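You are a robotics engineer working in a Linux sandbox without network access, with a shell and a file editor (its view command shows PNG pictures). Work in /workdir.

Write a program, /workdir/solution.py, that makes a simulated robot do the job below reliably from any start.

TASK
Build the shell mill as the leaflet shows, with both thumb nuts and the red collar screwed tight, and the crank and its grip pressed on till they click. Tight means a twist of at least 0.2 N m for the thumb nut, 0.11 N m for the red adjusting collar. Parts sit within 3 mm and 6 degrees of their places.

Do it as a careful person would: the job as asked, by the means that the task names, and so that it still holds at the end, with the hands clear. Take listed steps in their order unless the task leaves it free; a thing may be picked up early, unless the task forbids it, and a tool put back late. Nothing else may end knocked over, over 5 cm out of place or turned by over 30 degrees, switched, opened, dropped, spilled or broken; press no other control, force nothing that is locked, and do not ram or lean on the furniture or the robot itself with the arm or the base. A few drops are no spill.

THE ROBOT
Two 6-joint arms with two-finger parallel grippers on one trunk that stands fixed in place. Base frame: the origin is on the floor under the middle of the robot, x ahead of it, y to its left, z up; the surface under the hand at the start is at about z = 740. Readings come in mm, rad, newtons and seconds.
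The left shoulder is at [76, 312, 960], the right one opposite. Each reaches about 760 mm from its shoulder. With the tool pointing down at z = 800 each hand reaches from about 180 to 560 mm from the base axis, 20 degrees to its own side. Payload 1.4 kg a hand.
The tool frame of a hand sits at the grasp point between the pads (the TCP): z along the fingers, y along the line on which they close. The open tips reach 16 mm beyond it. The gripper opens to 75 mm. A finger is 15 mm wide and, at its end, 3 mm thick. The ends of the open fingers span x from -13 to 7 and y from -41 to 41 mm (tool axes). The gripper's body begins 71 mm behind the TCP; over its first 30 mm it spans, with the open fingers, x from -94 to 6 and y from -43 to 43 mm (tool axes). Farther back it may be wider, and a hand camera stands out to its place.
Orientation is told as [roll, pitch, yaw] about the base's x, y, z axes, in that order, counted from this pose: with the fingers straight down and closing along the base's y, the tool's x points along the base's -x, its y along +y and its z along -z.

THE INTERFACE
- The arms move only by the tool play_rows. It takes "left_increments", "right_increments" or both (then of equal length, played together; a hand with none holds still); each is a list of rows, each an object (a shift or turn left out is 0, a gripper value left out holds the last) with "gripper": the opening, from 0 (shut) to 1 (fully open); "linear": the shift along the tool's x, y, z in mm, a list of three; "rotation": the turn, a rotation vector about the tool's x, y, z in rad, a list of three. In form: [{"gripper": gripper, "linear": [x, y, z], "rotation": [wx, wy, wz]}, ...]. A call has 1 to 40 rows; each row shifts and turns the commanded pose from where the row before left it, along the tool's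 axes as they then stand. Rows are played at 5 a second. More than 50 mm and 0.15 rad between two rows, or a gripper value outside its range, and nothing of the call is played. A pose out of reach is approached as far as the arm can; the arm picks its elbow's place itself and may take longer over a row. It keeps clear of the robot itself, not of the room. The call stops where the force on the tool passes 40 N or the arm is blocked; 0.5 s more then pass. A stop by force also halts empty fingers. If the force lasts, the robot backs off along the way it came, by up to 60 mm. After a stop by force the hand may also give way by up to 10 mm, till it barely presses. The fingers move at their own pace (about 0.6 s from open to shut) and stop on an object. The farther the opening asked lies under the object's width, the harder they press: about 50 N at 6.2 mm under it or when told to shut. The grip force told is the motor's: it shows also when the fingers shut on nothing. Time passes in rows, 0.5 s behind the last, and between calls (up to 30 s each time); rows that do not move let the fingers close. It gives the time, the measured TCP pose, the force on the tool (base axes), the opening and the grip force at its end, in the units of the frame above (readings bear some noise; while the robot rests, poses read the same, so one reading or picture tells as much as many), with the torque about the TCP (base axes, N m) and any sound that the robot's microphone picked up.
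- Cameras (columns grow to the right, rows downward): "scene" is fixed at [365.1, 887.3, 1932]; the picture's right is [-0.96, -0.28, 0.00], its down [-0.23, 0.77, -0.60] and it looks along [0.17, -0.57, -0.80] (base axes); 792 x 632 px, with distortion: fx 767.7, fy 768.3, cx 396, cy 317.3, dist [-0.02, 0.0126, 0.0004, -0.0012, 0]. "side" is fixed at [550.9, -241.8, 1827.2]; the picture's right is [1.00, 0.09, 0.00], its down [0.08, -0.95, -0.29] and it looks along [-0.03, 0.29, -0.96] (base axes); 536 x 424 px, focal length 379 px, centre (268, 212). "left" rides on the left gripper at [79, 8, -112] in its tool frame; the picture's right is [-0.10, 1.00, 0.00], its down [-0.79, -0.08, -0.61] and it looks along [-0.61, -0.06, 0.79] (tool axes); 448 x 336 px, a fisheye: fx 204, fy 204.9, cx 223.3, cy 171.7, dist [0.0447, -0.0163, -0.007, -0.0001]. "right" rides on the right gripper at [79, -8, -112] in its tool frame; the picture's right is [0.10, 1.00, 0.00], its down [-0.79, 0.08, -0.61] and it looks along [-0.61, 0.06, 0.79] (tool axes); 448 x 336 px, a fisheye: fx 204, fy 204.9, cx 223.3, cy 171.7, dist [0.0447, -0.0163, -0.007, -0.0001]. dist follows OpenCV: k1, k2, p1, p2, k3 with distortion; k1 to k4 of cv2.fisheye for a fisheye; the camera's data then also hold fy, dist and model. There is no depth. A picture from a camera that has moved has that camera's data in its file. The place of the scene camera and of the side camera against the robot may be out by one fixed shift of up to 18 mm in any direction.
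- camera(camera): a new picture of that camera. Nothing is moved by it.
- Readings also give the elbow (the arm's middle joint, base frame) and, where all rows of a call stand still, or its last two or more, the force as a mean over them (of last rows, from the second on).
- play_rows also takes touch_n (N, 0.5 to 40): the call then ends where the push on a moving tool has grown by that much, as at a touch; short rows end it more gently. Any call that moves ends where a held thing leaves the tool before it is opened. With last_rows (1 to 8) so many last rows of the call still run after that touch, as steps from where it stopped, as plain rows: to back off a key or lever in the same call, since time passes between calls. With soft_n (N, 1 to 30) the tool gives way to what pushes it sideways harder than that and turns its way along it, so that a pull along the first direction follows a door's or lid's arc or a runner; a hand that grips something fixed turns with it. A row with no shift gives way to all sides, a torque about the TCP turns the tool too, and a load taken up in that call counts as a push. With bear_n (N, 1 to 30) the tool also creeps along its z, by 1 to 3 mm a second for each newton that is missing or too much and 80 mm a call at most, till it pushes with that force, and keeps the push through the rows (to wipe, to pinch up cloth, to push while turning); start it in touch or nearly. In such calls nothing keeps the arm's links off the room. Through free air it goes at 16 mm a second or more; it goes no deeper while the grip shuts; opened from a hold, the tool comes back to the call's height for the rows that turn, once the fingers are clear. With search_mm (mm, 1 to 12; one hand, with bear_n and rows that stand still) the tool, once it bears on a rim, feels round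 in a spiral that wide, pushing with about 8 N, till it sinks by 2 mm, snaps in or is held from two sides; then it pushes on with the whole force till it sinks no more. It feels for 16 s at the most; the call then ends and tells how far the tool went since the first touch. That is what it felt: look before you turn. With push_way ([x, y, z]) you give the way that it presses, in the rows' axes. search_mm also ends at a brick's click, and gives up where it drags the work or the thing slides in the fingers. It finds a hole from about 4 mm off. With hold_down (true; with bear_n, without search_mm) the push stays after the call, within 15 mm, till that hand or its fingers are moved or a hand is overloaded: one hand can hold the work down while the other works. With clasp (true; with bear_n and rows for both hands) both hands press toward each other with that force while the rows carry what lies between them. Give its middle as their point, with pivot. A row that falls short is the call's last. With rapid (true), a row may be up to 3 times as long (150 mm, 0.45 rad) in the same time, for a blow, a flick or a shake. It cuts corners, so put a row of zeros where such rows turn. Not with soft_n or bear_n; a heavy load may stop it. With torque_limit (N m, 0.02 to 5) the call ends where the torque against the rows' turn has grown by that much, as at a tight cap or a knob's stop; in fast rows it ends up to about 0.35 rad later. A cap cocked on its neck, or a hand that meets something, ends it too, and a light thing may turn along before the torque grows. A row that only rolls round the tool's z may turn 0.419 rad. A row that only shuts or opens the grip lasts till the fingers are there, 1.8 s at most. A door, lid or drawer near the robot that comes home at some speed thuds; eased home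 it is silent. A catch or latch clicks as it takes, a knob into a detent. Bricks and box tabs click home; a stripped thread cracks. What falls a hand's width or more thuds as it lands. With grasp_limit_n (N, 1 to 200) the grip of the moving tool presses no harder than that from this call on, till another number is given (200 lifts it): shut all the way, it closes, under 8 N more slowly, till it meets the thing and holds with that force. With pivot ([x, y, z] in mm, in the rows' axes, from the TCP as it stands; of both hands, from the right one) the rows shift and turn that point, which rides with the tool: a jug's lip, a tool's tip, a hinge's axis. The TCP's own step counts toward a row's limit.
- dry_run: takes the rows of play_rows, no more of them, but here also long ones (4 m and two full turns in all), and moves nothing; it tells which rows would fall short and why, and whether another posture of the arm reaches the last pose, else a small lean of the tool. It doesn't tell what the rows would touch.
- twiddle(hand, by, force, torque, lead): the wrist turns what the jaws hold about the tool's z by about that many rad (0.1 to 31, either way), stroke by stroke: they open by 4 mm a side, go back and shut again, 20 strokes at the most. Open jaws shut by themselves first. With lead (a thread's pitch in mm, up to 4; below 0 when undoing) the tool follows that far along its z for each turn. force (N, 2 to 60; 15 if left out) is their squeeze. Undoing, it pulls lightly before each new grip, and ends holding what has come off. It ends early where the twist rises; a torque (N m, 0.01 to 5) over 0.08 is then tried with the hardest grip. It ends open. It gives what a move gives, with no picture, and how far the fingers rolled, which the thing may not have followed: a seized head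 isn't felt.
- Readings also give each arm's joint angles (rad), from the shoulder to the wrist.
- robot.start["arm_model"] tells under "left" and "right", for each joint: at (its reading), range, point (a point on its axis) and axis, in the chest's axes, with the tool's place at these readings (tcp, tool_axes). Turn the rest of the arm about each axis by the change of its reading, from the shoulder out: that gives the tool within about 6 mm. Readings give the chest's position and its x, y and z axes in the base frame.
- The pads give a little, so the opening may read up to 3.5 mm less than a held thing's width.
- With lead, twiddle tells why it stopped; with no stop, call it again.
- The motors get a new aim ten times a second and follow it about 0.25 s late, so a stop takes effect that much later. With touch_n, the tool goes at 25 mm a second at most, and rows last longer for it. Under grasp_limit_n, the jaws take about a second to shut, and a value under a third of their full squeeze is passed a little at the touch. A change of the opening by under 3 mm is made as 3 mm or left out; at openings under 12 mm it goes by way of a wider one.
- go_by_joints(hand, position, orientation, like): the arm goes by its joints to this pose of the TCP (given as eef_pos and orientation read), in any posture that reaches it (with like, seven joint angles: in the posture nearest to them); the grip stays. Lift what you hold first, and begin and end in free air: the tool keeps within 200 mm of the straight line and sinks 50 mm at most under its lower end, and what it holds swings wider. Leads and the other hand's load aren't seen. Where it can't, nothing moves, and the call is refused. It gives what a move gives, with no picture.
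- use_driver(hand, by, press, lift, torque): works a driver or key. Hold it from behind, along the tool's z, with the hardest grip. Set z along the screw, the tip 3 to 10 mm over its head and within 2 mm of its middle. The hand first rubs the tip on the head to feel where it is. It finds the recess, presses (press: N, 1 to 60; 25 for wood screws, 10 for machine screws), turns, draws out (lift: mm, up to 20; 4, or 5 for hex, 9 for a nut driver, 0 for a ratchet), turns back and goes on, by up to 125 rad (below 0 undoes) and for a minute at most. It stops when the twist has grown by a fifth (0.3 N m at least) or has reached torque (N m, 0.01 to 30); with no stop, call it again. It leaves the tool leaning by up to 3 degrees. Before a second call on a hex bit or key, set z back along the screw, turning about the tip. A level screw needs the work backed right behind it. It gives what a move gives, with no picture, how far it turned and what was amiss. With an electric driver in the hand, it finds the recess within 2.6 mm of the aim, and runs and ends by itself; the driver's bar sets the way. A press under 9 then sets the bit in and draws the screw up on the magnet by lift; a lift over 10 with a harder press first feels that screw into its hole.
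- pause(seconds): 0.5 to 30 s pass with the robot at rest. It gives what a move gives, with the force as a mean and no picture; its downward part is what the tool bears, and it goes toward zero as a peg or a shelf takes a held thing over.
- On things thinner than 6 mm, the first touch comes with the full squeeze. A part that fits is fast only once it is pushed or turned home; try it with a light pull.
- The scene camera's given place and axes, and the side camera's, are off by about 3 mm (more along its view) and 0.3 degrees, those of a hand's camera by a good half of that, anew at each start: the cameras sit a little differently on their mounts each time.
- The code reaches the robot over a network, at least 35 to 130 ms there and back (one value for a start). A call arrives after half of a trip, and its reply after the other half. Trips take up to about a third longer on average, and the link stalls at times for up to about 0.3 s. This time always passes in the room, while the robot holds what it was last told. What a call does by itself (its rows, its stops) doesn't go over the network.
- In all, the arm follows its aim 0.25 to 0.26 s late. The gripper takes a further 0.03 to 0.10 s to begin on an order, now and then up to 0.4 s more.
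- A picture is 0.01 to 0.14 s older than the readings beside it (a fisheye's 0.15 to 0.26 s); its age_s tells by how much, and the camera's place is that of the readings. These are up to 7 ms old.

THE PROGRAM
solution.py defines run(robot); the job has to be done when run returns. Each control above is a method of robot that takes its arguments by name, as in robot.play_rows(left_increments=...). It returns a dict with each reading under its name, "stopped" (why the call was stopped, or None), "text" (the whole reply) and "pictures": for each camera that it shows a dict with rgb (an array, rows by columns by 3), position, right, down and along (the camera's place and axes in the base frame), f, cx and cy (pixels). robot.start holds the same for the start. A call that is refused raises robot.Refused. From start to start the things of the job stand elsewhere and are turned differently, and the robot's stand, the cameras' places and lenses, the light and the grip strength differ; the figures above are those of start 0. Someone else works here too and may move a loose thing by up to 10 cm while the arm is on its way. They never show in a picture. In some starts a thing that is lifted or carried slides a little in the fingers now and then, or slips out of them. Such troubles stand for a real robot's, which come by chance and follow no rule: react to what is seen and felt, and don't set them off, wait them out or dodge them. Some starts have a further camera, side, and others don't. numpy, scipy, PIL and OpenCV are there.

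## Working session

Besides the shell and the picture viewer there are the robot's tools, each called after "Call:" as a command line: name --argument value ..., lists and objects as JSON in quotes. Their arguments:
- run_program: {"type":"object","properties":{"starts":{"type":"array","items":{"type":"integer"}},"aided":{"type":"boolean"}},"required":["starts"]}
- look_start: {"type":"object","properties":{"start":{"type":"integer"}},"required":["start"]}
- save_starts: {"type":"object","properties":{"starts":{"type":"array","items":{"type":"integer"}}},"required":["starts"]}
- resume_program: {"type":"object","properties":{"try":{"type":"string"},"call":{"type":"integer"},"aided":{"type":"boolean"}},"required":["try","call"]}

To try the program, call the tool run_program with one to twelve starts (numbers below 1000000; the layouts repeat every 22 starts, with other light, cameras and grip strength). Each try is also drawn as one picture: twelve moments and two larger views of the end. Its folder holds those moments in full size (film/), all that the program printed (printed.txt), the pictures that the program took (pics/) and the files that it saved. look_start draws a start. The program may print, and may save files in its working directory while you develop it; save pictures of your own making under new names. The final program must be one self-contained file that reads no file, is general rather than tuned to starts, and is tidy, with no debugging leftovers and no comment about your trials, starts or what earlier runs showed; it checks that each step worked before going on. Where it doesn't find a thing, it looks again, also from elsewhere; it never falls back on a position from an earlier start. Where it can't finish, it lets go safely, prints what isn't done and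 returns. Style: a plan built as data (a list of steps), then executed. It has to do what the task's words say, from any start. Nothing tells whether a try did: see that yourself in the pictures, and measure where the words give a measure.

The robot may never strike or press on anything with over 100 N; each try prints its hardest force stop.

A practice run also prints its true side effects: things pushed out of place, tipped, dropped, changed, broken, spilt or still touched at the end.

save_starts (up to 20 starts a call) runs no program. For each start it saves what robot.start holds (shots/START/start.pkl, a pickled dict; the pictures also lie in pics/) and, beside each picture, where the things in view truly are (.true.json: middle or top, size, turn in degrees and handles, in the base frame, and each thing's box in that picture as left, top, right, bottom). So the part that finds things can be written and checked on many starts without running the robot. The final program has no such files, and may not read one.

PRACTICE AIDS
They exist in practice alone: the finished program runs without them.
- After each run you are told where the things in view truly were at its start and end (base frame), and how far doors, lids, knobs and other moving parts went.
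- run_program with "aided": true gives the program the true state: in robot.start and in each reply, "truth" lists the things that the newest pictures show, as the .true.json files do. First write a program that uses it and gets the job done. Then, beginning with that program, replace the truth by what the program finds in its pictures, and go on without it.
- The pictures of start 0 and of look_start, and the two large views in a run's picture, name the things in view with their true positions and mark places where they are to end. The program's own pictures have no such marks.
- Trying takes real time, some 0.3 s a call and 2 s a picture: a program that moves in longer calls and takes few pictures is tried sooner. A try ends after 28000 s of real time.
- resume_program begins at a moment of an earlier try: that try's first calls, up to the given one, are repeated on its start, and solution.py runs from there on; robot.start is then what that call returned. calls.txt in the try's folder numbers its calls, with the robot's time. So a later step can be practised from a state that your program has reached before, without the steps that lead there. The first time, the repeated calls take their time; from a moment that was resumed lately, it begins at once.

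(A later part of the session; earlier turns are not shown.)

View /workdir/runs/028_start0/film.png

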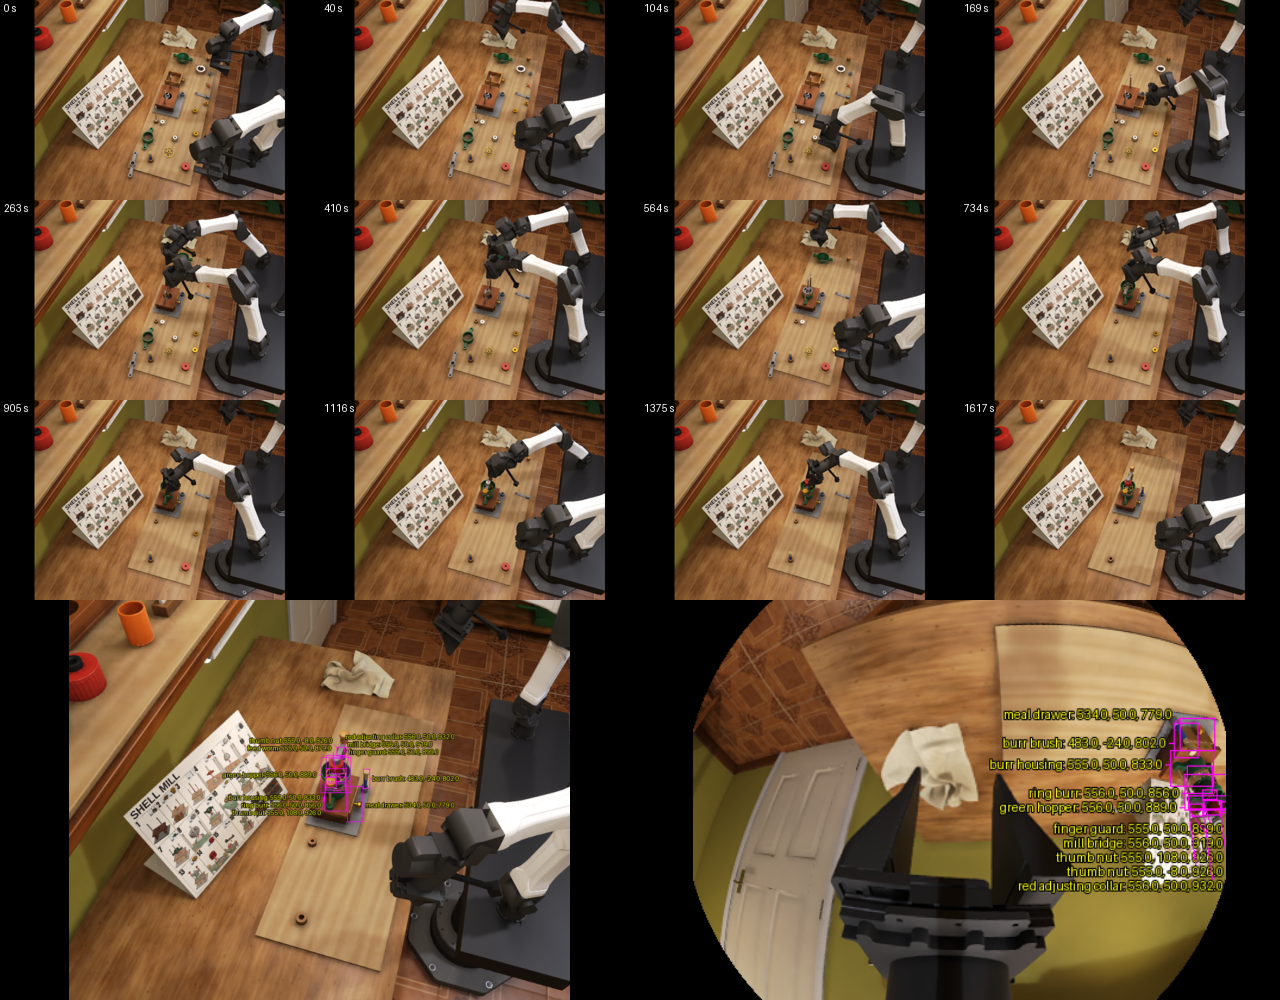

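```bash
cd /workdir && ls runs/028_start0 | head -50 | tr '\n' ' '; ls runs/028_start0/pics | tail -5; sed -n '/CHECKPOINT 13/,$p' runs/028_start0/log.txt | grep -vE "piece|track|hover|grasp miss|  height" | cut -c1-170
```

```text
calls.txt ck_0.pkl ck_1.pkl ck_10.pkl ck_11.pkl ck_12.pkl ck_13.pkl ck_14.pkl ck_15.pkl ck_16.pkl ck_17.pkl ck_18.pkl ck_2.pkl ck_3.pkl ck_4.pkl ck_5.pkl ck_6.pkl ck_7.pkl ck_8.pkl ck_9.pkl ck_end.pkl film film.png log.txt pics printed.txt rec.pkl solution.py trace.pkl 994_right.png
996_left.json
996_left.png
997_right.json
997_right.png
[580] CHECKPOINT 13 t 936.8 cpu 47
[583]   confirm right nut 0.77
[583]   route right nut cost 4.1 n 1 checked 2
[583]   move right (0, 0, 9.5) from [-204.  163.    7.] h65 p50 to [  0. -58. 178.] h50 p50 short 0.0 cpu 0.4
[591]   gap 25.9 27.6 49.8
[600]   gate miss [ 0.38 -1.49  4.88] [-0.22 -0.31 -0.47]
[604]   gate miss [0.54 0.09 3.93] [-0.09 -0.04 -0.12]
[605]   sink [0.01 2.22 4.8 ] [ 0.56 -0.15  0.42]
[606]   bore [ 0.05 -0.86  1.74]
[607]   sink [0.51 0.29 0.8 ] [0.25 0.   0.11]
[608]   sink [0.48 0.23 2.36] [ 0.03 -0.08 -0.13]
[608]   lowered [  0.48 -57.77 180.36] short 0.0
[611]   seated [  0.8  -57.94 178.35] [ 0.04 -0.15 -0.  ] 0.57
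[612]   stroke right 50.0 79.27042204869177 -19.270422048691767
[695]    tighten 0.74 0.29 -1.0 25.9 [-0.4, -0.9, 0.1]
[696]    tighten 0.95 0.35 -3.5 25.9 [5.2, 2.1, 0.4]
[697]    tighten 0.95 0.3 -5.9 25.9 [6.9, 3.8, 0.8]
[698]    tighten 0.95 0.36 -8.6 25.9 [5.4, 3.0, 1.2]
[699]    tighten 0.95 0.37 -11.3 25.9 [4.5, 3.3, -0.6]
[700]    tighten 0.95 0.37 -13.6 25.9 [0.8, 0.0, -0.9]
[701]    tighten 0.95 0.38 -15.8 25.9 [3.0, 1.4, 0.0]
[702]    tighten 0.95 0.42 -17.7 25.9 [2.7, 1.5, 0.3]
[703]    tighten 1.01 0.42 -19.9 25.9 [5.8, 3.5, 0.6]
[706]   seated [  0.17 -58.06 170.52] [ 0.03 -0.1   0.  ] 0.65
[706] CHECKPOINT 14 t 1211.7 cpu 50
[706]   stroke left 50.0 34.27042204869177 -74.27042204869176
[719]    tighten 0.74 0.22 -1.1 25.5 [-1.9, 0.0, -1.4]
[720]    tighten 1.04 0.23 -3.9 25.5 [-3.4, 2.4, 0.6]
[721]    tighten 1.04 0.26 -6.8 25.5 [-5.3, 2.6, 1.2]
[722]    tighten 1.04 0.29 -9.7 25.5 [-5.6, 2.0, 0.2]
[723]    tighten 1.04 0.25 -12.7 25.5 [-5.2, 1.7, 0.3]
[724]    tighten 1.04 0.26 -15.5 25.5 [-5.3, 1.2, -0.3]
[725]    tighten 1.04 0.37 -18.0 25.5 [-11.5, 1.9, -1.6]
[726]    tighten 1.04 0.22 -20.4 25.5 [0.6, 0.4, 0.1]
[727]    tighten 1.04 0.25 -22.6 25.2 [-5.3, 0.0, -0.1]
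[728]    tighten 1.04 0.27 -24.8 25.2 [-6.2, 1.9, 0.4]
[729]    tighten 1.04 0.21 -26.9 25.2 [-4.9, 0.3, 0.1]
[730]    tighten 1.04 0.25 -29.1 25.2 [-6.3, 0.6, -0.4]
[731]    tighten 1.04 0.24 -30.9 25.2 [-8.0, 0.3, -1.4]
[732]    tighten 1.31 0.3 -33.1 25.2 [-5.3, 0.2, 0.6]
[733]    tighten 1.31 0.43 -35.4 25.2 [-0.7, -1.2, 0.4]
[741]    tighten 0.74 0.22 -0.5 25.2 [-2.9, 0.7, -2.7]
[742]    tighten 1.04 0.28 -1.6 25.2 [-2.3, -0.5, -0.2]
[743]    tighten 1.27 0.26 -2.9 25.2 [-7.2, -0.2, -2.6]
[744]    tighten 1.52 0.27 -5.0 25.2 [-6.9, 0.2, -2.0]
[745]    tighten 1.52 0.28 -7.4 25.2 [4.9, 0.1, 3.0]
[761]    tighten 0.74 0.36 -0.8 26.2 [5.1, -3.6, 2.4]
[762]    tighten 0.87 0.35 -2.6 26.2 [5.8, -1.9, 0.5]
[763]    tighten 1.01 0.36 -5.1 26.2 [5.6, -1.2, 0.7]
[764]    tighten 1.01 0.34 -7.5 26.2 [3.4, -0.5, 0.5]
[765]    tighten 1.01 0.33 -10.1 26.2 [3.2, -0.2, 0.3]
[766]    tighten 1.01 0.37 -12.3 26.2 [5.3, -1.2, 1.1]
[767]    tighten 1.01 0.46 -14.7 26.2 [5.3, -1.5, 2.0]
[768]    tighten 1.01 0.42 -17.3 26.2 [5.6, -1.4, 0.5]
[771]   seated [  0.14  57.8  170.69] [-0.05  0.14  0.  ] 0.59
[771] CHECKPOINT 15 t 1304.7 cpu 51
[774]   confirm collar 0.73
[774]   route collar cost 4.0 n 1 checked 2
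[774]   move left (0, 0, 12) from [-192.  361.   11.] h15 p45 to [  0.   0. 176.] h-40 p45 short 0.0 cpu 0.4
[781]   gap 36.0 38 50.2
[788]   guide 0.57 [  1.06  -0.28 160.1 ]
[791]   guide 0.52 [  1.02  -0.34 160.13]
[791]   gate miss [ 0.04 -0.34 10.15] [-0.44 -0.55 -0.32]
[793]   sink [-0.08  0.05  1.84] [-0.13 -0.2   0.01]
[794]   sink [ 1.45 -0.2   2.45] [-0.12 -0.36  0.1 ]
[794]   lowered [  1.45  -0.21 178.95] short 0.0
[797]   seated [  0.92  -0.47 176.37] [0.31 0.15 0.  ] 0.71
[798]   stroke left 55.0 24.270422048691767 -74.27042204869176
[831]    tighten 0.58 0.54 -0.3 35.7 [0.6, 0.3, -0.1]
[832]    tighten 0.58 0.81 -0.3 35.7 [3.4, -3.3, -0.9]
[835]   seated [  0.69  -0.27 172.51] [-0.05 -0.07  0.  ] 0.65
[835] CHECKPOINT 16 t 1414.8 cpu 53
[838]   confirm crank 0.58
[838]   route crank cost 4.4 n 1 checked 2
[838]   move right (0, 0, 13.8) from [-190. -111.   11.] h83 p55 to [  0.   0. 199.] h0 p55 short 0.0 cpu 0.7
[845]   gap 21.0 22 49.7
[852]   guide 0.64 [  1.06  -0.5  172.51]
[855]   guide 0.67 [  1.22  -0.62 172.57]
[855]   gate miss [0.34 1.09 4.86] [ 0.    1.54 -0.08]
[859]   guide 0.71 [  1.43  -0.47 172.48]
[859]   gate miss [ 0.83 -0.37  5.28] [-0.04  3.45 -0.63]
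[860]   sink [ 0.73 -0.34  3.35] [ 0.06 -0.37 -0.13]
[861]   sink [1.75 1.2  2.39] [ 0.1  -0.38 -0.08]
[861]   lowered [  1.75   1.19 201.39] short 0.0
[864]   seated [  1.16  -1.36 198.24] [ 0.34 -1.15  1.02] 0.69
[865]   route crank cost 6.1 n 1 checked 1
[865]   move left (0, 0, 13.8) from [  2. -37. 209.] h31 p66 to [  1.  -1. 198.] h31 p66 short 0.0 cpu 0.2
[873]   gap 20.6 22 49.5
[874]   press 14 False [  0.21   0.43 198.12]
[875] TEXT heard: snap
[875]   press 24 True [  1.01   1.35 197.04]
[879]   swing 3.6 [  2.18   0.46 196.35]
[882]   swing 0.3 [  2.24   0.96 196.27]
[885]   seated [  0.54  -0.03 196.65] [ 0.54  1.36 -1.11] 0.62
[886] CHECKPOINT 17 t 1496.4 cpu 57
[889]   confirm brush 0.76
[889]   route brush cost 4.6 n 1 checked 2
[889]   move left (0, 0, 40) from [-14. 372.  45.] h10 p60 to [-73. -74.   8.] h10 p60 short 0.0 cpu 1.8
[896]   gap 12.9 12 50.5
[905]   gate miss [-0.09 -0.38  4.45] [-0.12 -0.1   0.1 ]
[906]   sink [ 1.33 -0.34  7.88] [-0.   -0.59 -0.14]
[907]   bore [-1.42 -0.33  2.01]
[908]   sink [-0.04  0.26  0.74] [-0.15 -0.14 -0.14]
[909]   sink [-0.04 -0.55  2.06] [-0.05  0.01 -0.02]
[909]   lowered [-73.04 -74.55  10.06] short 0.0
[912]   seated [-72.14 -74.29   8.78] [ 0.24 -0.04  0.  ] 0.7
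[913] CHECKPOINT 18 t 1541.7 cpu 61
[916]   confirm grip 0.36
[916]   route grip cost 4.1 n 1 checked 2
[916]   move right (0, 0, 23) from [-174. -424.   17.] h-39 p45 to [  0. -74. 205.] h30 p45 short 0.0 cpu 0.4
[924]   gap 26.2 27.4 49.9
[931]   guide 0.68 [  0.14  -0.51 196.59]
[934]   guide 0.67 [  0.24  -0.54 196.66]
[934]   gate miss [ 0.03 -0.11  4.66] [-0.23  0.32 -0.05]
[935]   sink [1.3  0.54 5.93] [ 0.35 -0.67 -0.04]
[936]   bore [-6.59 -0.87 -2.49]
[937]   sink [-2.57 -0.86 -3.19] [-0.3   0.79  0.14]
[938]   sink [-1.52  0.19  0.05] [0.   0.28 0.15]
[938]   lowered [ -1.52 -73.3  205.05] short 0.0
[941]   seated [ -1.08 -74.08 203.26] [ 0.42 -0.43  0.  ] 0.59
[942]   route grip cost 4.0 n 1 checked 1
[942]   move right (0, 0, 23) from [ -1. -74. 220.] h30 p41 to [ -1. -74. 203.] h30 p41 short 0.0 cpu 0.1
[949]   gap 26.2 27.4 50.2
[950]   press 14 False [ -1.45 -74.26 204.5 ]
[951] TEXT heard: snap
[951]   press 24 True [ -3.05 -74.89 202.37]
[954]   swing -2.2 [ -3.49 -75.12 202.1 ]
[957]   swing -0.5 [ -1.38 -74.88 201.88]
[960]   seated [ -1.29 -74.27 202.16] [0.53 0.22 0.  ] 0.49
[963] CHECKPOINT end t 1616.5 cpu 63
```

```bash
cd /workdir && cat src/plan.py src/parts.py
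```

```text
# ---------------------------------------------------------------- keeping clear, paths and viewpoints

PLATFORM = np.array([160.0, 435.0, 840.0])
AMPLE = 25.0
LINK_RADII = np.array([12, 12, 12, 17, 36, 42, 42, 45, 36, 36, 36, 45], float)
HAND_RADII = np.array([14, 25, 36, 40] * 2, float)


def link_balls(hand, points, axes, tool):
    """Centres of the balls that cover the camera on its bar, the wrist and the forearm."""
    y = 8.0 * SIDE[hand]
    near = apply(tool, [(10, y / 2, -120), (35, y, -120), (60, y, -120), (84, y, -118), (-44, 0, -120), (-44, 0, -165)])
    elbow, wrist = points[..., 2:3, :], points[..., 3:4, :]
    motor = points[..., 4:5, :] + 50 * SIDE[hand] * axes[..., 4:5, :]
    return np.concatenate([near, motor, wrist + (elbow - wrist) * np.linspace(0, 1, 5)[:, None]], -2)


def hand_distance(points, gap):
    """How far points in the tool's frame lie from the fingers and the palm."""
    beside = np.column_stack([points[:, 0], abs(points[:, 1]) - gap / 2, points[:, 2]])
    return np.minimum(FINGER.shape.distance(beside), PALM.solids[0].distance(points) - 3)


def strain(arm, joints):
    """A cost that grows as joints near their ends or the arm nears its full length."""
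    motors = joints - arm.error["offset"]
    spare = np.minimum(np.minimum(motors - JOINT_LOW, JOINT_HIGH - motors).min(-1), 1.35 - abs(motors[..., 4] - 1.57))
    spare = np.minimum(spare - 0.07, motors[..., 2] - FORE_ANGLE - 0.3)
    return np.where(spare > 0, 2 * np.clip(1 - spare / 0.35, 0, 1) ** 2, np.inf)


class Space:
    """What one arm has to keep clear of, as things stand now."""

    def __init__(self, world, arm, skip=(), other_joints=None):
        self.world, self.arm, other = world, arm, world.other(arm)
        self.held = arm.held if arm.held not in skip else None
        points = np.vstack([apply(body.pose, body.shape.skin) for body in world.things
                            if body not in skip and body is not arm.held])
        cells = (points // 14) @ [1.0, 1e3, 1e6]
        self.points = points[np.argsort(cells)]
        _, self.firsts, self.counts = np.unique(np.sort(cells), return_index=True, return_counts=True)
        self.centres = (self.points[self.firsts] // 14 + 0.5) * 14
        self.tree = KDTree(points)
        hand = [(x, s * (other.gap / 2 + y), z) for s in (-1, 1)
                for x, y, z in ((0, 0, 5), (-12, 3, -18), (-25, 12, -55), (-65, 12, -72))]
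        frames = other.frames(np.array([other.joints] if other_joints is None else other_joints))
        self.other = np.hstack([link_balls(other.name, *frames), apply(frames[2], hand)]).reshape(-1, 3)
        self.other_radii = np.resize(np.append(LINK_RADII, HAND_RADII), len(self.other))

    def link_room(self, joints):
        """The room round the camera and the arm's links, less the margin that they need."""
        arm = self.arm
        balls = link_balls(arm.name, *arm.frames(joints))
        room = (np.minimum(self.tree.query(balls, distance_upper_bound=80)[0], self.world.open_air(balls) + 3) - LINK_RADII - 5).min(1)
        points, axes, tool = frames_for(arm.name, joints - arm.error["offset"])
        ends = np.concatenate([link_balls(arm.name, points, axes, tool)[:, 3:8], tool[:, None, :3, 3]], 1)
        sizes = np.append(LINK_RADII[3:8], 30.0)
        platform = norm(np.maximum(np.where([False, True, False], abs(ends), ends) - PLATFORM, 0)) - sizes - 12
        upper = points[:, 1:2] + (points[:, 2:3] - points[:, 1:2]) * np.linspace(-0.25, 1, 6)[:, None]
        own = norm(ends[:, :, None] - upper[:, None]).min(2) - sizes - 55
        apart = (cdist(balls.reshape(-1, 3), self.other) - self.other_radii).min(1).reshape(len(balls), -1) - LINK_RADII - 10
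        return np.column_stack([room, platform, own, apart]).min(1)

    def floor_room(self, tools, gaps):
        """The room under the fingers."""
        skin = apply(tools, FINGER_RIM)
        spread = (tools[:, :3, 1] * np.reshape(gaps, (-1, 1)) / 2)[:, None] + tools[:, None, :3, 1] * FINGER_RIM[:, 1:2]
        middle = skin - tools[:, None, :3, 1] * FINGER_RIM[:, 1:2]
        return np.minimum(self.world.open_air(middle + spread), self.world.open_air(middle - spread)).min(1)

    def nearest(self, frames, middle, radius, distance, enough):
        """For each frame, the least distance(points in the frame, its index) of any obstacle point."""
        back, room = inverse(frames), np.full(len(frames), enough)
        index, cell = np.nonzero(cdist(apply(frames, [middle])[:, 0], self.centres) < radius + enough + 12)

        def measure(points):
            return distance(np.einsum("nij,nj->ni", back[index, :3, :3], points) + back[index, :3, 3], index)

        close = measure(self.centres[cell]) < enough + 12
        counts = self.counts[cell[close]]
        index = np.repeat(index[close], counts)
        members = np.repeat(self.firsts[cell[close]] - np.cumsum(counts) + counts, counts) + np.arange(counts.sum())
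        np.minimum.at(room, index, measure(self.points[members]))
        return room

    def room(self, joints, gaps, enough=AMPLE, floor_worth=1.0):
        """The least room round the arm, the hand and what it holds, at each set of joint angles."""
        tools, gaps = self.arm.frames(joints)[2], np.broadcast_to(gaps, len(joints))
        apart = hand_distance(apply(inverse(tools), self.other).reshape(-1, 3), np.repeat(gaps, len(self.other)))
        rooms = [self.link_room(joints), self.floor_room(tools, gaps) * floor_worth,
                 (apart.reshape(len(tools), -1) - self.other_radii).min(1) - 5,
                 self.nearest(tools, (-40, 0, -55), 100, lambda points, index: hand_distance(points, gaps[index]), enough)]
        if self.held:
            shape, places = self.held.shape, tools @ self.held.local
            rooms += [self.world.open_air(apply(places, shape.skin[::3])).min(1),
                      self.nearest(places, shape.middle, shape.radius, lambda points, _: shape.distance(points), enough)]
        return np.nanmin(rooms, 0)

    def line(self, start, end, pace):
        """Joint angles from start to end that move the hand about pace millimetres each."""
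        probes = apply(self.arm.frames(np.linspace(start, end, 5))[2], [(0, 0, 10), (80, 0, -115), (-44, 0, -170)])
        length = max(norm(np.diff(probes, axis=0)).sum(0).max(), 250 * abs(end - start).max())
        return np.linspace(start, end, 2 + int(length / pace))[1:]

    def detours(self, joints):
        """Poses higher up and nearer the shoulder than this one, as joint angles, the nearest first."""
        tool = self.arm.frames(joints)[2]
        inward = unit((SHOULDER[self.arm.name] - tool[:3, 3]) * [1, 1, 0])
        shifts = [UP * up + inward * back for up, back in ((40, 0), (0, 60), (90, 0), (50, 70), (150, 20), (110, 90), (40, 140),
                                                           (215, 30), (190, 110), (250, 90), (130, 190), (250, 190))]
        options = self.arm.joints_at(shifted(tool, np.array(shifts)))
        return [joints, *options[strain(self.arm, options) < np.inf]]

    def path(self, goal, pace):
        """Joint angles for each row of a clear way to the goal's joint angles, or None."""
        start, gap = self.arm.joints, self.arm.gap
        ends = self.room(np.array([start, goal]), gap)
        tips = self.arm.frames(np.array([start, goal]))[2][:, :3, 3]
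        verdicts = {}

        def clear(a, b):
            key = a.tobytes() + b.tobytes()
            if key not in verdicts:
                joints = self.line(a, b, 14.0)
                needed = np.minimum((ends - 2 + 0.1 * cdist(self.arm.frames(joints)[2][:, :3, 3], tips)).min(1), 18)
                verdicts[key] = np.all(self.room(joints, gap, 19.0) > needed)
            return verdicts[key]

        middles = [[]] + [[joints_for(self.arm.name, pose(attitude(0.0, 0.6), (x, y * SIDE[self.arm.name], 1030)))]
                          for x, y in ((380, 300), (400, 150))]
        routes = [[start, a, *middle, b, goal] for a in self.detours(start) for b in self.detours(goal) for middle in middles]
        for route in sorted(routes, key=lambda route: norm(np.diff(route, axis=0)).sum()):
            legs = [(a, b) for a, b in zip(route, route[1:]) if a is not b]
            if all(clear(a, b) for a, b in legs[:1] + legs[:0:-1]):
                return np.vstack([self.line(a, b, pace) for a, b in legs])
        return None

    def viewpoints(self, points, cost, subject=None):
        """Clear joint angles from which the camera shows the points, the best by cost(eye - points) first."""
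        arm, point = self.arm, points.mean(0)
        away = point - SHOULDER[arm.name]
        bearing, rise, distance, aside, dip = (grid.ravel() for grid in np.meshgrid(
            math.atan2(away[1], away[0]) + np.arange(-90, 91, 15) * DEGREE, np.arange(5, 80, 12) * DEGREE,
            [130.0, 155.0, 185.0, 225.0, 280.0, 340.0], [-0.6, 0.0, 0.6], [0.0, 0.27, 0.52]))
        offsets = distance[:, None] * swung(-swung(*np.eye(3)[:2], bearing)[0], UP, rise)[0]
        rotations = attitude(bearing + aside + 0.1 * SIDE[arm.name], 0.913 - rise + dip)
        tools = pose(rotations, point + offsets - rotations @ arm.mount[:3, 3])
        joints = arm.joints_at(tools)
        costs = cost(offsets) + 0.3 * strain(arm, joints) + 0.3 * abs(aside) + 0.1 * abs(joints[:, 5])
        costs = np.where((aside == 0) & (dip == 0), np.inf, costs + self.world.whims(len(costs)))
        order = np.argsort(costs)[:np.isfinite(costs).sum()]
        clear = (index for batch in np.array_split(order, len(order) // 60 + 1) if len(batch)
                 for index in batch[self.room(joints[batch], arm.gap) > 20])
        blockers = [(body.shape, body.pose) for body in self.world.things if body is not subject and not body.holder]
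        blockers += self.world.other(arm).hand_at(self.world.other(arm).tool)

        def total(index):
            camera = tools[index] @ arm.mount
            shown = arm.lens.shows(arm.lens.pixels(apply(inverse(camera), points)), 20)
            return costs[index] - 4 * np.mean(shown & unhidden(camera[:3, 3], points, blockers + arm.hand_at(tools[index])))

        return joints[sorted(itertools.islice(clear, 60), key=total)]


# ---------------------------------------------------------------- choosing grasps

PITCHES = np.union1d(np.arange(-180, 180, 10), np.arange(-35, 70, 10)) * DEGREE
SPARE_GAP = 14.0


class Grasps:
    """All the ways to hold a kind of part; those that differ only by a likeness of the part share a family."""

    def __init__(self, kind):
        rows = [(bite, tool) for bite in kind.bites for tool in bite.tools(
            *(grid.ravel() for grid in np.meshgrid(np.radians(bite.headings), PITCHES)))]
        self.bites, self.tools = [bite for bite, _ in rows], np.array([tool for _, tool in rows])
        self.widths, self.costs = np.array([(bite.width, bite.cost) for bite in self.bites]).T
        marks = (kind.likenesses[:, None] @ self.tools).reshape(-1, len(rows), 16) @ np.sqrt(np.arange(2.5, 18))
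        _, firsts, self.family = np.unique(marks.min(0).round(6), return_index=True, return_inverse=True)
        rooms = np.array([hand_distance(apply(inverse(self.tools[index]), kind.shape.skin), self.widths[index] + 3).min()
                          for index in firsts])
        self.costs[rooms[self.family] < 1.2] = np.inf

    def by_family(self, costs):
        least = np.full(self.family.max() + 1, np.inf)
        np.minimum.at(least, self.family, costs)
        return least


@cache
def grasps_of(kind):
    return Grasps(kind)


@dataclass(eq=False)
class Stop:
    """A pose in which a part is taken or left, the way to it, from how far off it may slide there, and the push it needs."""
    place: np.ndarray
    way: np.ndarray
    slack: float = 0.0
    push: float = 0.0
    cost: float = 0.0


@dataclass
class Move:
    """One pick and place: the tool in the part's frame, the part's next pose, and how far short of it to let go."""
    arm: Arm
    bite: Bite
    grasp: np.ndarray
    place: np.ndarray
    short: float
    last: bool


class Router:
    """Finds the cheapest chain of picks and places that brings a part to one of some goals."""

    def __init__(self, world, body):
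        self.world, self.body, self.grasps = world, body, grasps_of(body.kind)
        self.spaces = [Space(world, arm, [body], [world.other(arm).home]) for arm in world.arms.values()]
        self.costs, self.tables, self.shorts = {}, {}, {}

    def rough_costs(self, stop):
        """Rates each arm's grasps at a stop by reach alone."""
        tools = stop.place @ self.grasps.tools
        tried = np.flatnonzero(np.isfinite(self.grasps.costs) & (tools[:, 2, 2] < 0.2) & (abs(tools[:, 2, 1]) < 0.75))
        self.costs[stop] = np.full((2, len(tools)), np.inf)
        for costs, space in zip(self.costs[stop], self.spaces):
            there, before = (space.arm.joints_at(shifted(tools[tried], share * stop.way)) for share in (0, 1))
            twist = 0.3 * (there[:, 4] - 1.57) ** 2 + 0.1 * there[:, 5] ** 2
            total = strain(space.arm, there) + strain(space.arm, before) + np.nan_to_num(twist)
            if stop.push:
                total += np.fmax(stop.push - space.arm.might(there), 0)
            costs[tried] = total + self.grasps.costs[tried] + stop.cost + self.world.whims(len(tried))
        self.tables[stop] = np.concatenate([self.grasps.by_family(costs) for costs in self.costs[stop]]) + 0.8

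    def exact_costs(self, stop):
        """Adds what the lack of room round each grasp costs, and finds how near the stop each one gets."""
        length = norm(stop.way)
        offs = np.array([off for off in (0, 3, 6, 10, 16, 23, 31, 40, 50, 70, 100) if off < length] + [length])
        offs = offs if stop.slack else np.append(offs[:-1:3], length)
        self.shorts[stop] = np.zeros_like(self.costs[stop])
        skin = self.body.shape.skin[::1 + len(self.body.shape.skin) // 400]
        for costs, shorts, space in zip(self.costs[stop], self.shorts[stop], self.spaces):
            tried = np.flatnonzero(np.isfinite(costs))
            for batch in np.array_split(tried, len(tried) // 30 + 1) if len(tried) else ():
                tools = shifted((stop.place @ self.grasps.tools[batch])[:, None], np.outer(offs, stop.way / length)).reshape(-1, 4, 4)
                gaps = np.repeat(np.minimum(self.grasps.widths[batch] + SPARE_GAP, FULL_GAP), len(offs))
                room = space.room(space.arm.joints_at(tools), gaps, 10.0, floor_worth=3.0)
                if not stop.slack:
                    own = hand_distance(apply(inverse(tools) @ stop.place, skin).reshape(-1, 3), np.repeat(gaps, len(skin)))
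                    room = np.minimum(room, 3 * own.reshape(len(tools), -1).min(1))
                room = np.minimum.accumulate(room.reshape(len(batch), -1)[:, ::-1], 1)[:, ::-1]
                extra = np.where((room > 2.0) & (offs <= stop.slack), 6 / np.maximum(room, 1) - 0.6 + offs / 8, np.inf)
                costs[batch] += extra.min(1)
                shorts[batch] = offs[extra.argmin(1)]
        self.tables[stop] = np.concatenate([self.grasps.by_family(costs) for costs in self.costs[stop]])

    def chain(self, layers):
        """The cost of the best chain through one stop of each layer, its stops, and the holds between them."""
        reached, trail = np.zeros(len(layers[0])), []
        tables = [np.array([self.tables[stop] for stop in layer]) for layer in layers]
        for before, after in zip(tables, tables[1:]):
            taken = reached[:, None] + before
            left = taken.min(0) + after
            reached = left.min(1)
            trail.append((left.argmin(1), taken.argmin(0)))
        index, holds = [reached.argmin()], []
        for hold_for, stop_for in reversed(trail):
            holds.insert(0, hold_for[index[0]])
            index.insert(0, stop_for[holds[0]])
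        return reached.min(), [layer[k] for layer, k in zip(layers, index)], holds

    def checked_chain(self, layers):
        for stop in itertools.chain(*layers):
            if stop not in self.tables:
                self.rough_costs(stop)
        for _ in range(25):
            cost, stops, holds = self.chain(layers)
            unchecked = [stop for stop in (stops[0], *stops[::-1]) if stop not in self.shorts]
            if cost == np.inf or not unchecked:
                return cost + 4 * len(holds), stops, holds
            self.exact_costs(unchecked[0])
        return np.inf, [], []

    def first_move(self, start, goals, halts):
        """The first move of the best chain; halts() gives the stops where the part may be put down on the way."""
        best = self.checked_chain([[start], goals])
        between_stops = halts() if best[0] > 13 else []
        for count in (1, 2, 3):
            if between_stops and best[0] > 6 + 7 * count:
                best = min(best, self.checked_chain([[start], *[between_stops] * count, goals]), key=lambda each: each[0])
        cost, stops, holds = best
        if cost == np.inf:
            raise Setback(f"no grasp brings the {self.body.name} to its place")
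        side, family = divmod(holds[0], len(self.tables[start]) // 2)
        take, leave = (np.where(self.grasps.family == family, self.costs[stop][side], np.inf).argmin() for stop in stops[:2])
        place = stops[1].place @ self.grasps.tools[leave] @ inverse(self.grasps.tools[take])
        print(f"  route {self.body.name} cost {cost:.1f} n {len(holds)} checked {len(self.shorts)}")  #DEV
        return Move(self.spaces[side].arm, self.grasps.bites[take], self.grasps.tools[take], place,
                    self.shorts[stops[1]][side, leave], len(holds) == 1)

# ---------------------------------------------------------------- the kit
# A part's frame has its origin in the middle of its underside and its long axis along y.
# The mill's frame lies on the board's top, under the spindle's socket.

BOARD = np.array([[-235.0, -441.0], [85.0, 441.0]])
PLATE = np.array([[-89.0, -90.0], [65.0, 90.0]])
BOARD_THICKNESS, PLATE_THICKNESS = 9.0, 7.0
STUD_Y, STUD_TOP = 58.0, 188.0
LEAFLET_LEAN = 0.42
CUP = (-73.0, -74.0)
HOLDERS = {"spindle": (25.0, 145.0, 0.0), "brush": (-15.0, 370.0, 0.0)}


def tube(paint, inner, outer, bottom, top, at=(0.0, 0.0, 0.0)):
    return Lathe(paint, [(inner, bottom), (outer, bottom), (outer, top), (inner, top)], at)


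def ears(paint, root, bottom, top):
    """Two arms with the lugs that go over the studs."""
    return [solid for s in (-1, 1) for solid in (block(paint, (-8, 8), (s * root, s * 52), (bottom, top)),
                                                 tube(paint, 4.5, 10.5, bottom, top, (0, s * STUD_Y, 0)))]


@dataclass
class Bite:
    """Where the jaws may take a part: a point between them, the width there, and the headings that fit."""
    point: tuple
    width: float
    headings: tuple = tuple(range(0, 360, 10))
    cost: float = 0.0
    depth: float = 5.5

    def tools(self, heading, pitch):
        """Tool poses in the part's frame, with the finger tips a depth beyond the point."""
        anchor = np.stack([3.2 * abs(np.sin(2 * pitch)), 0 * pitch, 0 * pitch + 16 - self.depth], -1)
        return pose(attitude(heading, pitch), self.point) @ pose(position=-anchor)


@dataclass(eq=False)
class Kind:
    """A kind of part: its solids, how often it repeats in a turn (0 if round), its mass in kg and its bites."""
    solids: list
    repeats: int
    mass: float = 0.0
    bites: list = field(default_factory=list)
    step: float = 1.5

    @cached_property
    def shape(self):
        return Shape(self.solids, self.step)

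    @cached_property
    def likenesses(self):
        """The turns that leave the part as it is."""
        count = self.repeats or 36
        return pose(yawed(2 * math.pi * np.arange(count) / count))

    @cached_property
    def rests(self):
        """The attitudes in which the part lies still on a level top, the upright one first."""
        planes, centre = ConvexHull(self.shape.skin).equations, self.shape.skin.mean(0)
        depths = planes[:, :3] @ centre + planes[:, 3]
        feet = centre - depths[:, None] * planes[:, :3]
        steady = (feet @ planes[:, :3].T + planes[:, 3]).max(1) < 1e-3
        downs = [-UP]
        for down in planes[steady, :3][np.argsort(-depths[steady])]:
            if (self.likenesses[:, :3, :3] @ down @ np.transpose(downs)).max() < 0.8:
                downs.append(down)
        return [turn([0, math.acos(np.clip(-z, -1, 1)), 0]) @ yawed(-math.atan2(y + 0.0, x + 0.0) * (self.repeats > 0))
                for x, y, z in downs]


MILL = Kind([
    block("grey", *PLATE.T, (0, PLATE_THICKNESS)), block("brown", (-54, 54), (-74, 74), (56, 68)),
    *[block("brown", (-49.5, 50), (s * 44, s * 62), (7, 56)) for s in (-1, 1)],
    *[Lathe("steel", [(0, 68), (4, 68), (4, STUD_TOP - 4), (2, STUD_TOP), (0, STUD_TOP)], (0, s * STUD_Y, 0))
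      for s in (-1, 1)],
    tube("grey", 6.5, 11, 7, 29, (*CUP, 0)), tube("dark", 0, 24, 68, 68.2), tube("grey", 8, 12, 68, 68.4),
    tube("brown", 4.5, 12, 0, 16, HOLDERS["spindle"]), tube("brown", 6.5, 14.5, 0, 20, HOLDERS["brush"])], 1)
PLANK = Kind([block("board", *BOARD.T, (-BOARD_THICKNESS, 0))], 1, step=12.0)

KINDS = {
    "drawer": Kind([
        block("wood", (-39, -31), (-50, 50), (0, 45)), block("wood", (-31, 59), (-42, 42), (0, 4)),
        *[block("wood", (-31, 59), (s * 37, s * 42), (0, 38)) for s in (-1, 1)],
        block("wood", (54, 59), (-42, 42), (0, 38)),
        Lathe("brass", [(0, 0), (4, 0), (4, 12), (11, 12), (11, 18), (8, 20), (0, 20)], (-39, 0, 24),
              turn([0, -math.pi / 2, 0]))], 1, 0.09,
        [Bite((-54, 0, 24), 22, (0,), depth=10), *[Bite((5, s * 39.5, 27), 5, (0, 180), 1.0) for s in (-1, 1)],
         *[Bite((-35, s * 26, 35), 8, (90, 270), 2.0) for s in (-1, 1)], Bite((56.5, 0, 26), 5, (90, 270), 2.0)]),
    "foot": Kind([Lathe("brass", [(0, 0), (6.3, 0), (7.5, 1.5), (7.5, 10), (11, 10), (11, 20), (6, 20), (4.3, 18),
                                  (4.3, 3), (0, 3)])], 0, 0.02, [Bite((0, 0, 16.3), 22)]),
    "spindle": Kind([Lathe("steel", [(0, 0), (2.5, 0), (4, 2), (4, 17), (8, 17), (8, 20), (4, 20), (4, 143), (2, 146),
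                                     (0, 146)])], 0, 0.04, [Bite((0, 0, 82), 8, depth=12), Bite((0, 0, 72), 8, cost=2.0, depth=3.5)]),
    "sweeper": Kind([tube("orange", 4.3, 9, 0, 12),
                     *[block("orange", (-1.4, 1.4), (s * 8, s * 22), (0, 8)) for s in (-1, 1)]], 2, 0.005,
                    [Bite((0, 0, 8.7), 18), Bite((0, 0, 8.5), 44, (0, 180), 1.0)]),
    "cone": Kind([Lathe("steel", [(4.3, 0), (18, 0), (18, 7), (11, 24), (4.3, 24)])], 0, 0.1,
                 [Bite((0, 0, 8.3), 36)]),
    "worm": Kind([Lathe("grey", [(4.3, 0), (9, 0), (9, 2), (11.3, 4), (11.3, 20), (9, 22), (9, 24), (4.3, 24)])],
                 0, 0.02, [Bite((0, 0, 11), 23)]),
    "housing": Kind([tube("green", 25, 30, 0, 32), *ears("green", 27, 0, 12)], 2, 0.05, [Bite((0, 0, 21), 60)]),
    "ring": Kind([Lathe("steel", [(20, 0), (23.4, 0), (24.6, 6), (29, 6), (29, 26), (18, 26), (15, 20)])], 0, 0.1,
                 [Bite((0, 0, 17.5), 58)]),
    "hopper": Kind([Lathe("green", [(18, 0), (24, 0), (24.2, 3), (41, 31), (41, 40), (38, 40), (38, 32), (18, 3)]),
                    *ears("green", 39, 29, 40)], 2, 0.1,
                   [*[Bite((0, s * STUD_Y, 32), 21) for s in (-1, 1)],
                    *[Bite((0, s * 53.2, 39.5), 30.5, (0, 180), 1.5) for s in (-1, 1)]]),
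    "guard": Kind([tube("yellow", 4.4, 8, 0, 14), tube("yellow", 25, 28, 0, 3),
                   *[block("yellow", (-1.2, 1.2), (7, 26), (0, 3), k * math.pi / 3) for k in range(6)]], 6, 0.01,
                  [Bite((0, 0, 11.5), 16)]),
    "bridge": Kind([Lathe("grey", [(8, 0), (12.5, 0), (12.5, 10), (12, 10), (12, 20), (8, 20)]),
                    *ears("grey", 9, 0, 10)], 2, 0.08, [Bite((0, 0, 18.5), 24)]),
    "top": Kind([Lathe("white", [(4.3, 0), (7.5, 0), (7.5, 14), (12, 14), (12, 23), (4.3, 23)])], 0, 0.01,
                [Bite((0, 0, 19.7), 24)]),
    "nut": Kind([Lathe("brass", [(4.3, 0), (8.5, 0), (8.5, 4), (13.8, 4), (13.8, 14), (4.3, 14)])], 0, 0.03,
                [Bite((0, 0, 9.5), 27.6)]),
    "collar": Kind([Lathe("red", [(12.5, 0), (19, 0), (19, 22), (4.7, 22), (4.7, 19), (12.5, 19)])], 0, 0.02,
                   [Bite((0, 0, 12), 38)]),
    "crank": Kind([Lathe("grey", [(4.2, 0), (11, 0), (11, 16), (9.5, 18), (0, 18), (0, 12), (4.2, 12)]),
                   block("grey", (-7, 7), (-82, -9), (0.4, 5.5)),
                   Lathe("steel", [(0, 5.5), (4, 5.5), (4, 20), (2.5, 22), (0, 22)], (0, -73.5, 0))], 1, 0.07,
                  [Bite((0, 0, 13.8), 22)]),
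    "grip": Kind([Lathe("wood", [(4.2, 0), (10, 0), (10.5, 15), (13.7, 22), (13.7, 28), (8, 34), (0, 34), (0, 17),
                                 (4.2, 17)])], 0, 0.01, [Bite((0, 0, 23), 27.4)]),
    "brush": Kind([tube("blue", 0, 6, 0, 58), Lathe("steel", [(0, 58), (6.4, 58), (6.4, 70), (9, 90), (0, 90)])],
                  0, 0.02, [Bite((0, 0, 40), 12, depth=10), Bite((0, 0, 35), 12, cost=2.0, depth=4)]),
}

# The hand, in the tool's frame; a finger's inner face lies in y = 0.
FINGER_SECTIONS = [[(x, y, z) for x in (back, 7) for y in (inner, outer)] for z, back, inner, outer in (
    (16, -7, 0, 1.2), (-12, -26, 0.3, 6), (-42, -55, 2, 18.5), (-58, -94, 0, 24), (-71, -94, 0, 24))]
FINGER = Kind([Hull("dark", a + b) for a, b in zip(FINGER_SECTIONS, FINGER_SECTIONS[1:])], 1)
FINGER_RIM = np.vstack([*np.linspace(FINGER_SECTIONS[0], FINGER_SECTIONS[1], 5), *FINGER_SECTIONS[2:]])
PALM = Kind([block("dark", (-94, 7), (-50, 50), (-100, -55)), tube("dark", 0, 32, -200, -100, (-CRANKED, 0, 0))],
            1, step=8.0)
```

```bash
cd /workdir && ls runs/028_start0/pics | grep -c true; ls runs/028_start0/pics | head -8; cat runs/028_start0/pics/997_right.json | head -c 600; echo; head -c 600 runs/028_start0/calls.txt; cat runs/028_start0/printed.txt | head; cat tr.py | head -20
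```

```text
0
000_left.json
000_left.png
000_right.json
000_right.png
000_scene.json
000_scene.png
000_side.json
000_side.png
{"position": [434.7, -94.2, 1029.8], "right": [-0.5497, 0.8323, -0.0712], "down": [0.0173, 0.0965, 0.9952], "along": [0.8352, 0.5458, -0.0674], "f": 204.0, "cx": 223.3, "cy": 171.7, "fy": 204.9, "dist": [0.0447, -0.0163, -0.007, -0.0001], "model": "fisheye", "age_s": 0.194}
1 0.5 s camera
2 4.0 s play_rows
3 7.0 s play_rows
4 7.3 s camera
5 8.0 s camera
6 10.4 s play_rows
7 10.9 s camera
8 13.0 s play_rows
9 13.3 s camera
10 15.8 s play_rows
11 16.1 s camera
12 17.4 s play_rows
13 19.9 s play_rows
14 24.0 s play_rows
15 24.4 s camera
16 25.9 s play_rows
17 26.2 s camera
18 28.1 s play_rows
19 28.4 s camera
20 29.6 s play_rows
21 32.3 s play_rows
22 32.7 s camera
23 34.5 s play_rows
24 34.9 s camera
25 36.9 s play_rows
26 37.2 s camera
27 39.6 s play_rows
28 40.0 s camera
29 42.0 s play_rows
30 42.3 s camera
31 44.7 s play_rows
32 45.1 s camera
33 48.9 s play_rowsimport json,numpy as np
NAMES={'meal drawer':'drawer','brass foot bush':'foot','mill spindle':'spindle','orange sweeper':'sweeper','cone burr':'cone','feed worm':'worm','burr housing':'housing','ring burr':'ring','green hopper':'hopper','finger guard':'guard','mill bridge':'bridge','white top bush':'top','burr brush':'brush','thumb nut':'nut','red adjusting collar':'collar'}
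def truth(s):
    T=[]
    for c in('scene','side','left','right'):
        try: J=json.load(open(f'shots/{s}/pics/000_{c}.true.json'))['things']
        except FileNotFoundError: continue
        T+=[t for t in J if not any(t['centre']==u['centre'] for u in T)]
    return T
if __name__=='__main__':
  P=[]
  for s in range(40):
    T=truth(s);sp=[t for t in T if t['name']=='mill spindle']
    if not sp: print(s,'?');continue
    m=np.array(sp[0]['centre'])-[25,145,73];P+=[np.array(t['centre'])-m for t in T]
    if s<24: print(s,m[:2].astype(int),len(T),' '.join(f"{NAMES[t['name']]}({t['centre'][0]-m[0]:.0f},{t['centre'][1]-m[1]:.0f})t{t['tilt']}" for t in T if t['tilt']>3 or (abs(t['centre'][1]-m[1])<75 and t['centre'][0]-m[0]>-185)),'dy',[t['yaw']+90 for t in T if 'drawer' in t['name']])
  print(np.min(P,0),np.max(P,0))
```

```bash
cd /workdir && sed -n '/CHECKPOINT 14/,/CHECKPOINT 15/p' runs/028_start0/log.txt | grep -vE "tighten" | cut -c1-170; for s in 4 5; do echo == $s; sed -n '/CHECKPOINT 13/,/CHECKPOINT 16/p' runs/028_start$s/log.txt | grep -E "tighten|stroke|seated|Setb" | awk '{ if ($2=="tighten") printf "%s/%s/%s ", $3,$4,$5; else print "\n" $0}' | cut -c1-900; done
```

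```text
[706] CHECKPOINT 14 t 1211.7 cpu 50
[706]   stroke left 50.0 34.27042204869177 -74.27042204869176
[710]   hover 0.64
[712]   hover 0.60
[713]   grasp miss [ 0.88 -1.01  0.72]
[715]   height 0 0.74 [0.08 0.09 0.08] 1225.2
[716]    piece 0.18 26.9 [-0.9   0.54  0.37]
[717]    piece 0.17 26.2 [-0.35  0.28  0.57]
[736]   height 1 0.52 [ 1.95 -0.84  0.09] 1250.3
[737]    piece 0.18 27.3 [-1.29  0.79 -2.27]
[738]    piece 0.19 26.9 [-0.95  0.48 -1.82]
[739]    piece 0.19 25.9 [ 0.68  0.39 -0.9 ]
[748]   height 2 0.09 [-27.07  -0.29 -15.91] 1268.3
[749]    piece 0.09 0.0 [-20.17  -5.02 -12.64]
[750]    piece 0.02 0.0 [-19.75  -2.3  -12.61]
[751]    piece 0.08 0.0 [-17.69  -0.85  -9.32]
[753]   height 3 -0.17 [ -7.73 -18.19   1.71] 1278.8
[754]    piece 0.14 0.0 [-15.96  -5.42   6.18]
[755]    piece 0.13 0.0 [-15.08  -4.43   5.89]
[756]    piece 0.09 0.0 [-12.56  -5.43   7.11]
[758]   height 4 -0.72 [-23.23 -36.21   8.66] 1289.9
[759]    piece 0.29 26.9 [-1.49 -0.08 -1.94]
[771]   seated [  0.14  57.8  170.69] [-0.05  0.14  0.  ] 0.59
[771] CHECKPOINT 15 t 1304.7 cpu 51
== 4

[684]   seated [  0.25 -58.58 178.38] [ 0.08 -0.45  0.  ] 0.6

[685]   stroke right 55.0 79.27042204869177 -19.270422048691767
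0.74/0.2/-1.1 1.06/0.32/-4.3 1.06/0.33/-7.1 1.06/0.26/-10.2 1.06/0.32/-13.1 1.06/0.34/-16.0 1.06/0.32/-19.0 1.06/0.35/-21.7 1.06/0.38/-24.0 1.06/0.39/-26.0 1.16/0.4/-28.7 1.16/0.42/-31.0 1.16/0.45/-33.1 
[782]   seated [  0.27 -58.28 170.42] [-0.03  0.05  0.  ] 0.66

[782]   stroke left 40.0 34.27042204869177 -79.27042204869177
0.74/0.26/-1.1 0.99/0.37/-4.4 0.99/0.18/-7.9 0.99/0.26/-11.4 0.99/0.42/-14.7 0.99/0.47/-17.7 
[802]   seated [  0.07  58.06 170.57] [ 0.1   0.09 -0.  ] 0.58

[817] Setback: the right arm finds no clear way

[851]   seated [  0.45   0.12 176.17] [ 0.28  0.17 -0.  ] 0.73

[852]   stroke left 45.0 24.270422048691767 -79.27042204869177
0.58/0.5/-0.3 0.58/0.55/-0.4 
[890]   seated [ -0.1    0.07 172.93] [-0.05  0.12  0.  ] 0.58
== 5

[676]   seated [  0.66 -58.2  178.27] [-0.04  0.15 -0.  ] 0.55

[677]   stroke right 50.0 79.27042204869177 -34.27042204869177
0.74/0.3/-0.6 0.94/0.34/-2.7 0.94/0.32/-4.4 1.12/0.33/-6.6 1.12/0.31/-8.7 1.12/0.39/-11.3 1.12/0.34/-14.2 1.12/0.42/-16.4 1.12/0.37/-18.3 1.24/0.4/-20.6 1.24/0.38/-23.2 1.24/0.49/-25.5 1.24/0.49/-27.7 
[757]   seated [  0.4  -58.74 171.07] [ 0.03 -0.21  0.  ] 0.46

[757]   stroke left 50.0 14.270422048691767 -79.27042204869177
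0.74/0.34/-0.9 0.89/0.42/-2.8 0.95/0.38/-4.7 1.06/0.56/-7.3 1.06/0.35/-9.9 1.06/0.33/-12.3 1.06/0.31/-14.9 1.06/0.49/-17.1 1.06/0.34/-19.3 1.06/0.35/-21.6 1.06/0.34/-23.9 1.06/0.37/-25.6 1.18/0.35/-28.0 1.18/0.43/-29.4 1.23/0.4/-31.1 
[789] Setback: stopped in row 4 (left hand): the held thing left the tool; the commanded pose is now the measured one

[792]   stroke left 55.0 19.270422048691767 -79.27042204869177
0.74/0.46/-0.3 0.75/0.47/-0.9 
[808]   seated [ -0.05  57.72 170.78] [-0.09 -0.14 -0.  ] 0.35

[837]   seated [ -0.25  -0.35 176.84] [ 0.23 -0.17 -0.  ] 0.65

[838]   stroke right 55.0 79.27042204869177 -24.270422048691767
0.58/0.26/-0.2 0.72/0.25/-1.0 0.88/0.26/-2.0 1.02/0.23/-3.7 1.2/0.56/-4.9 1.2/0.81/-5.6 
[880]   seated [  0.35  -0.79 173.03] [-0.31 -0.64  0.  ] 0.5
```

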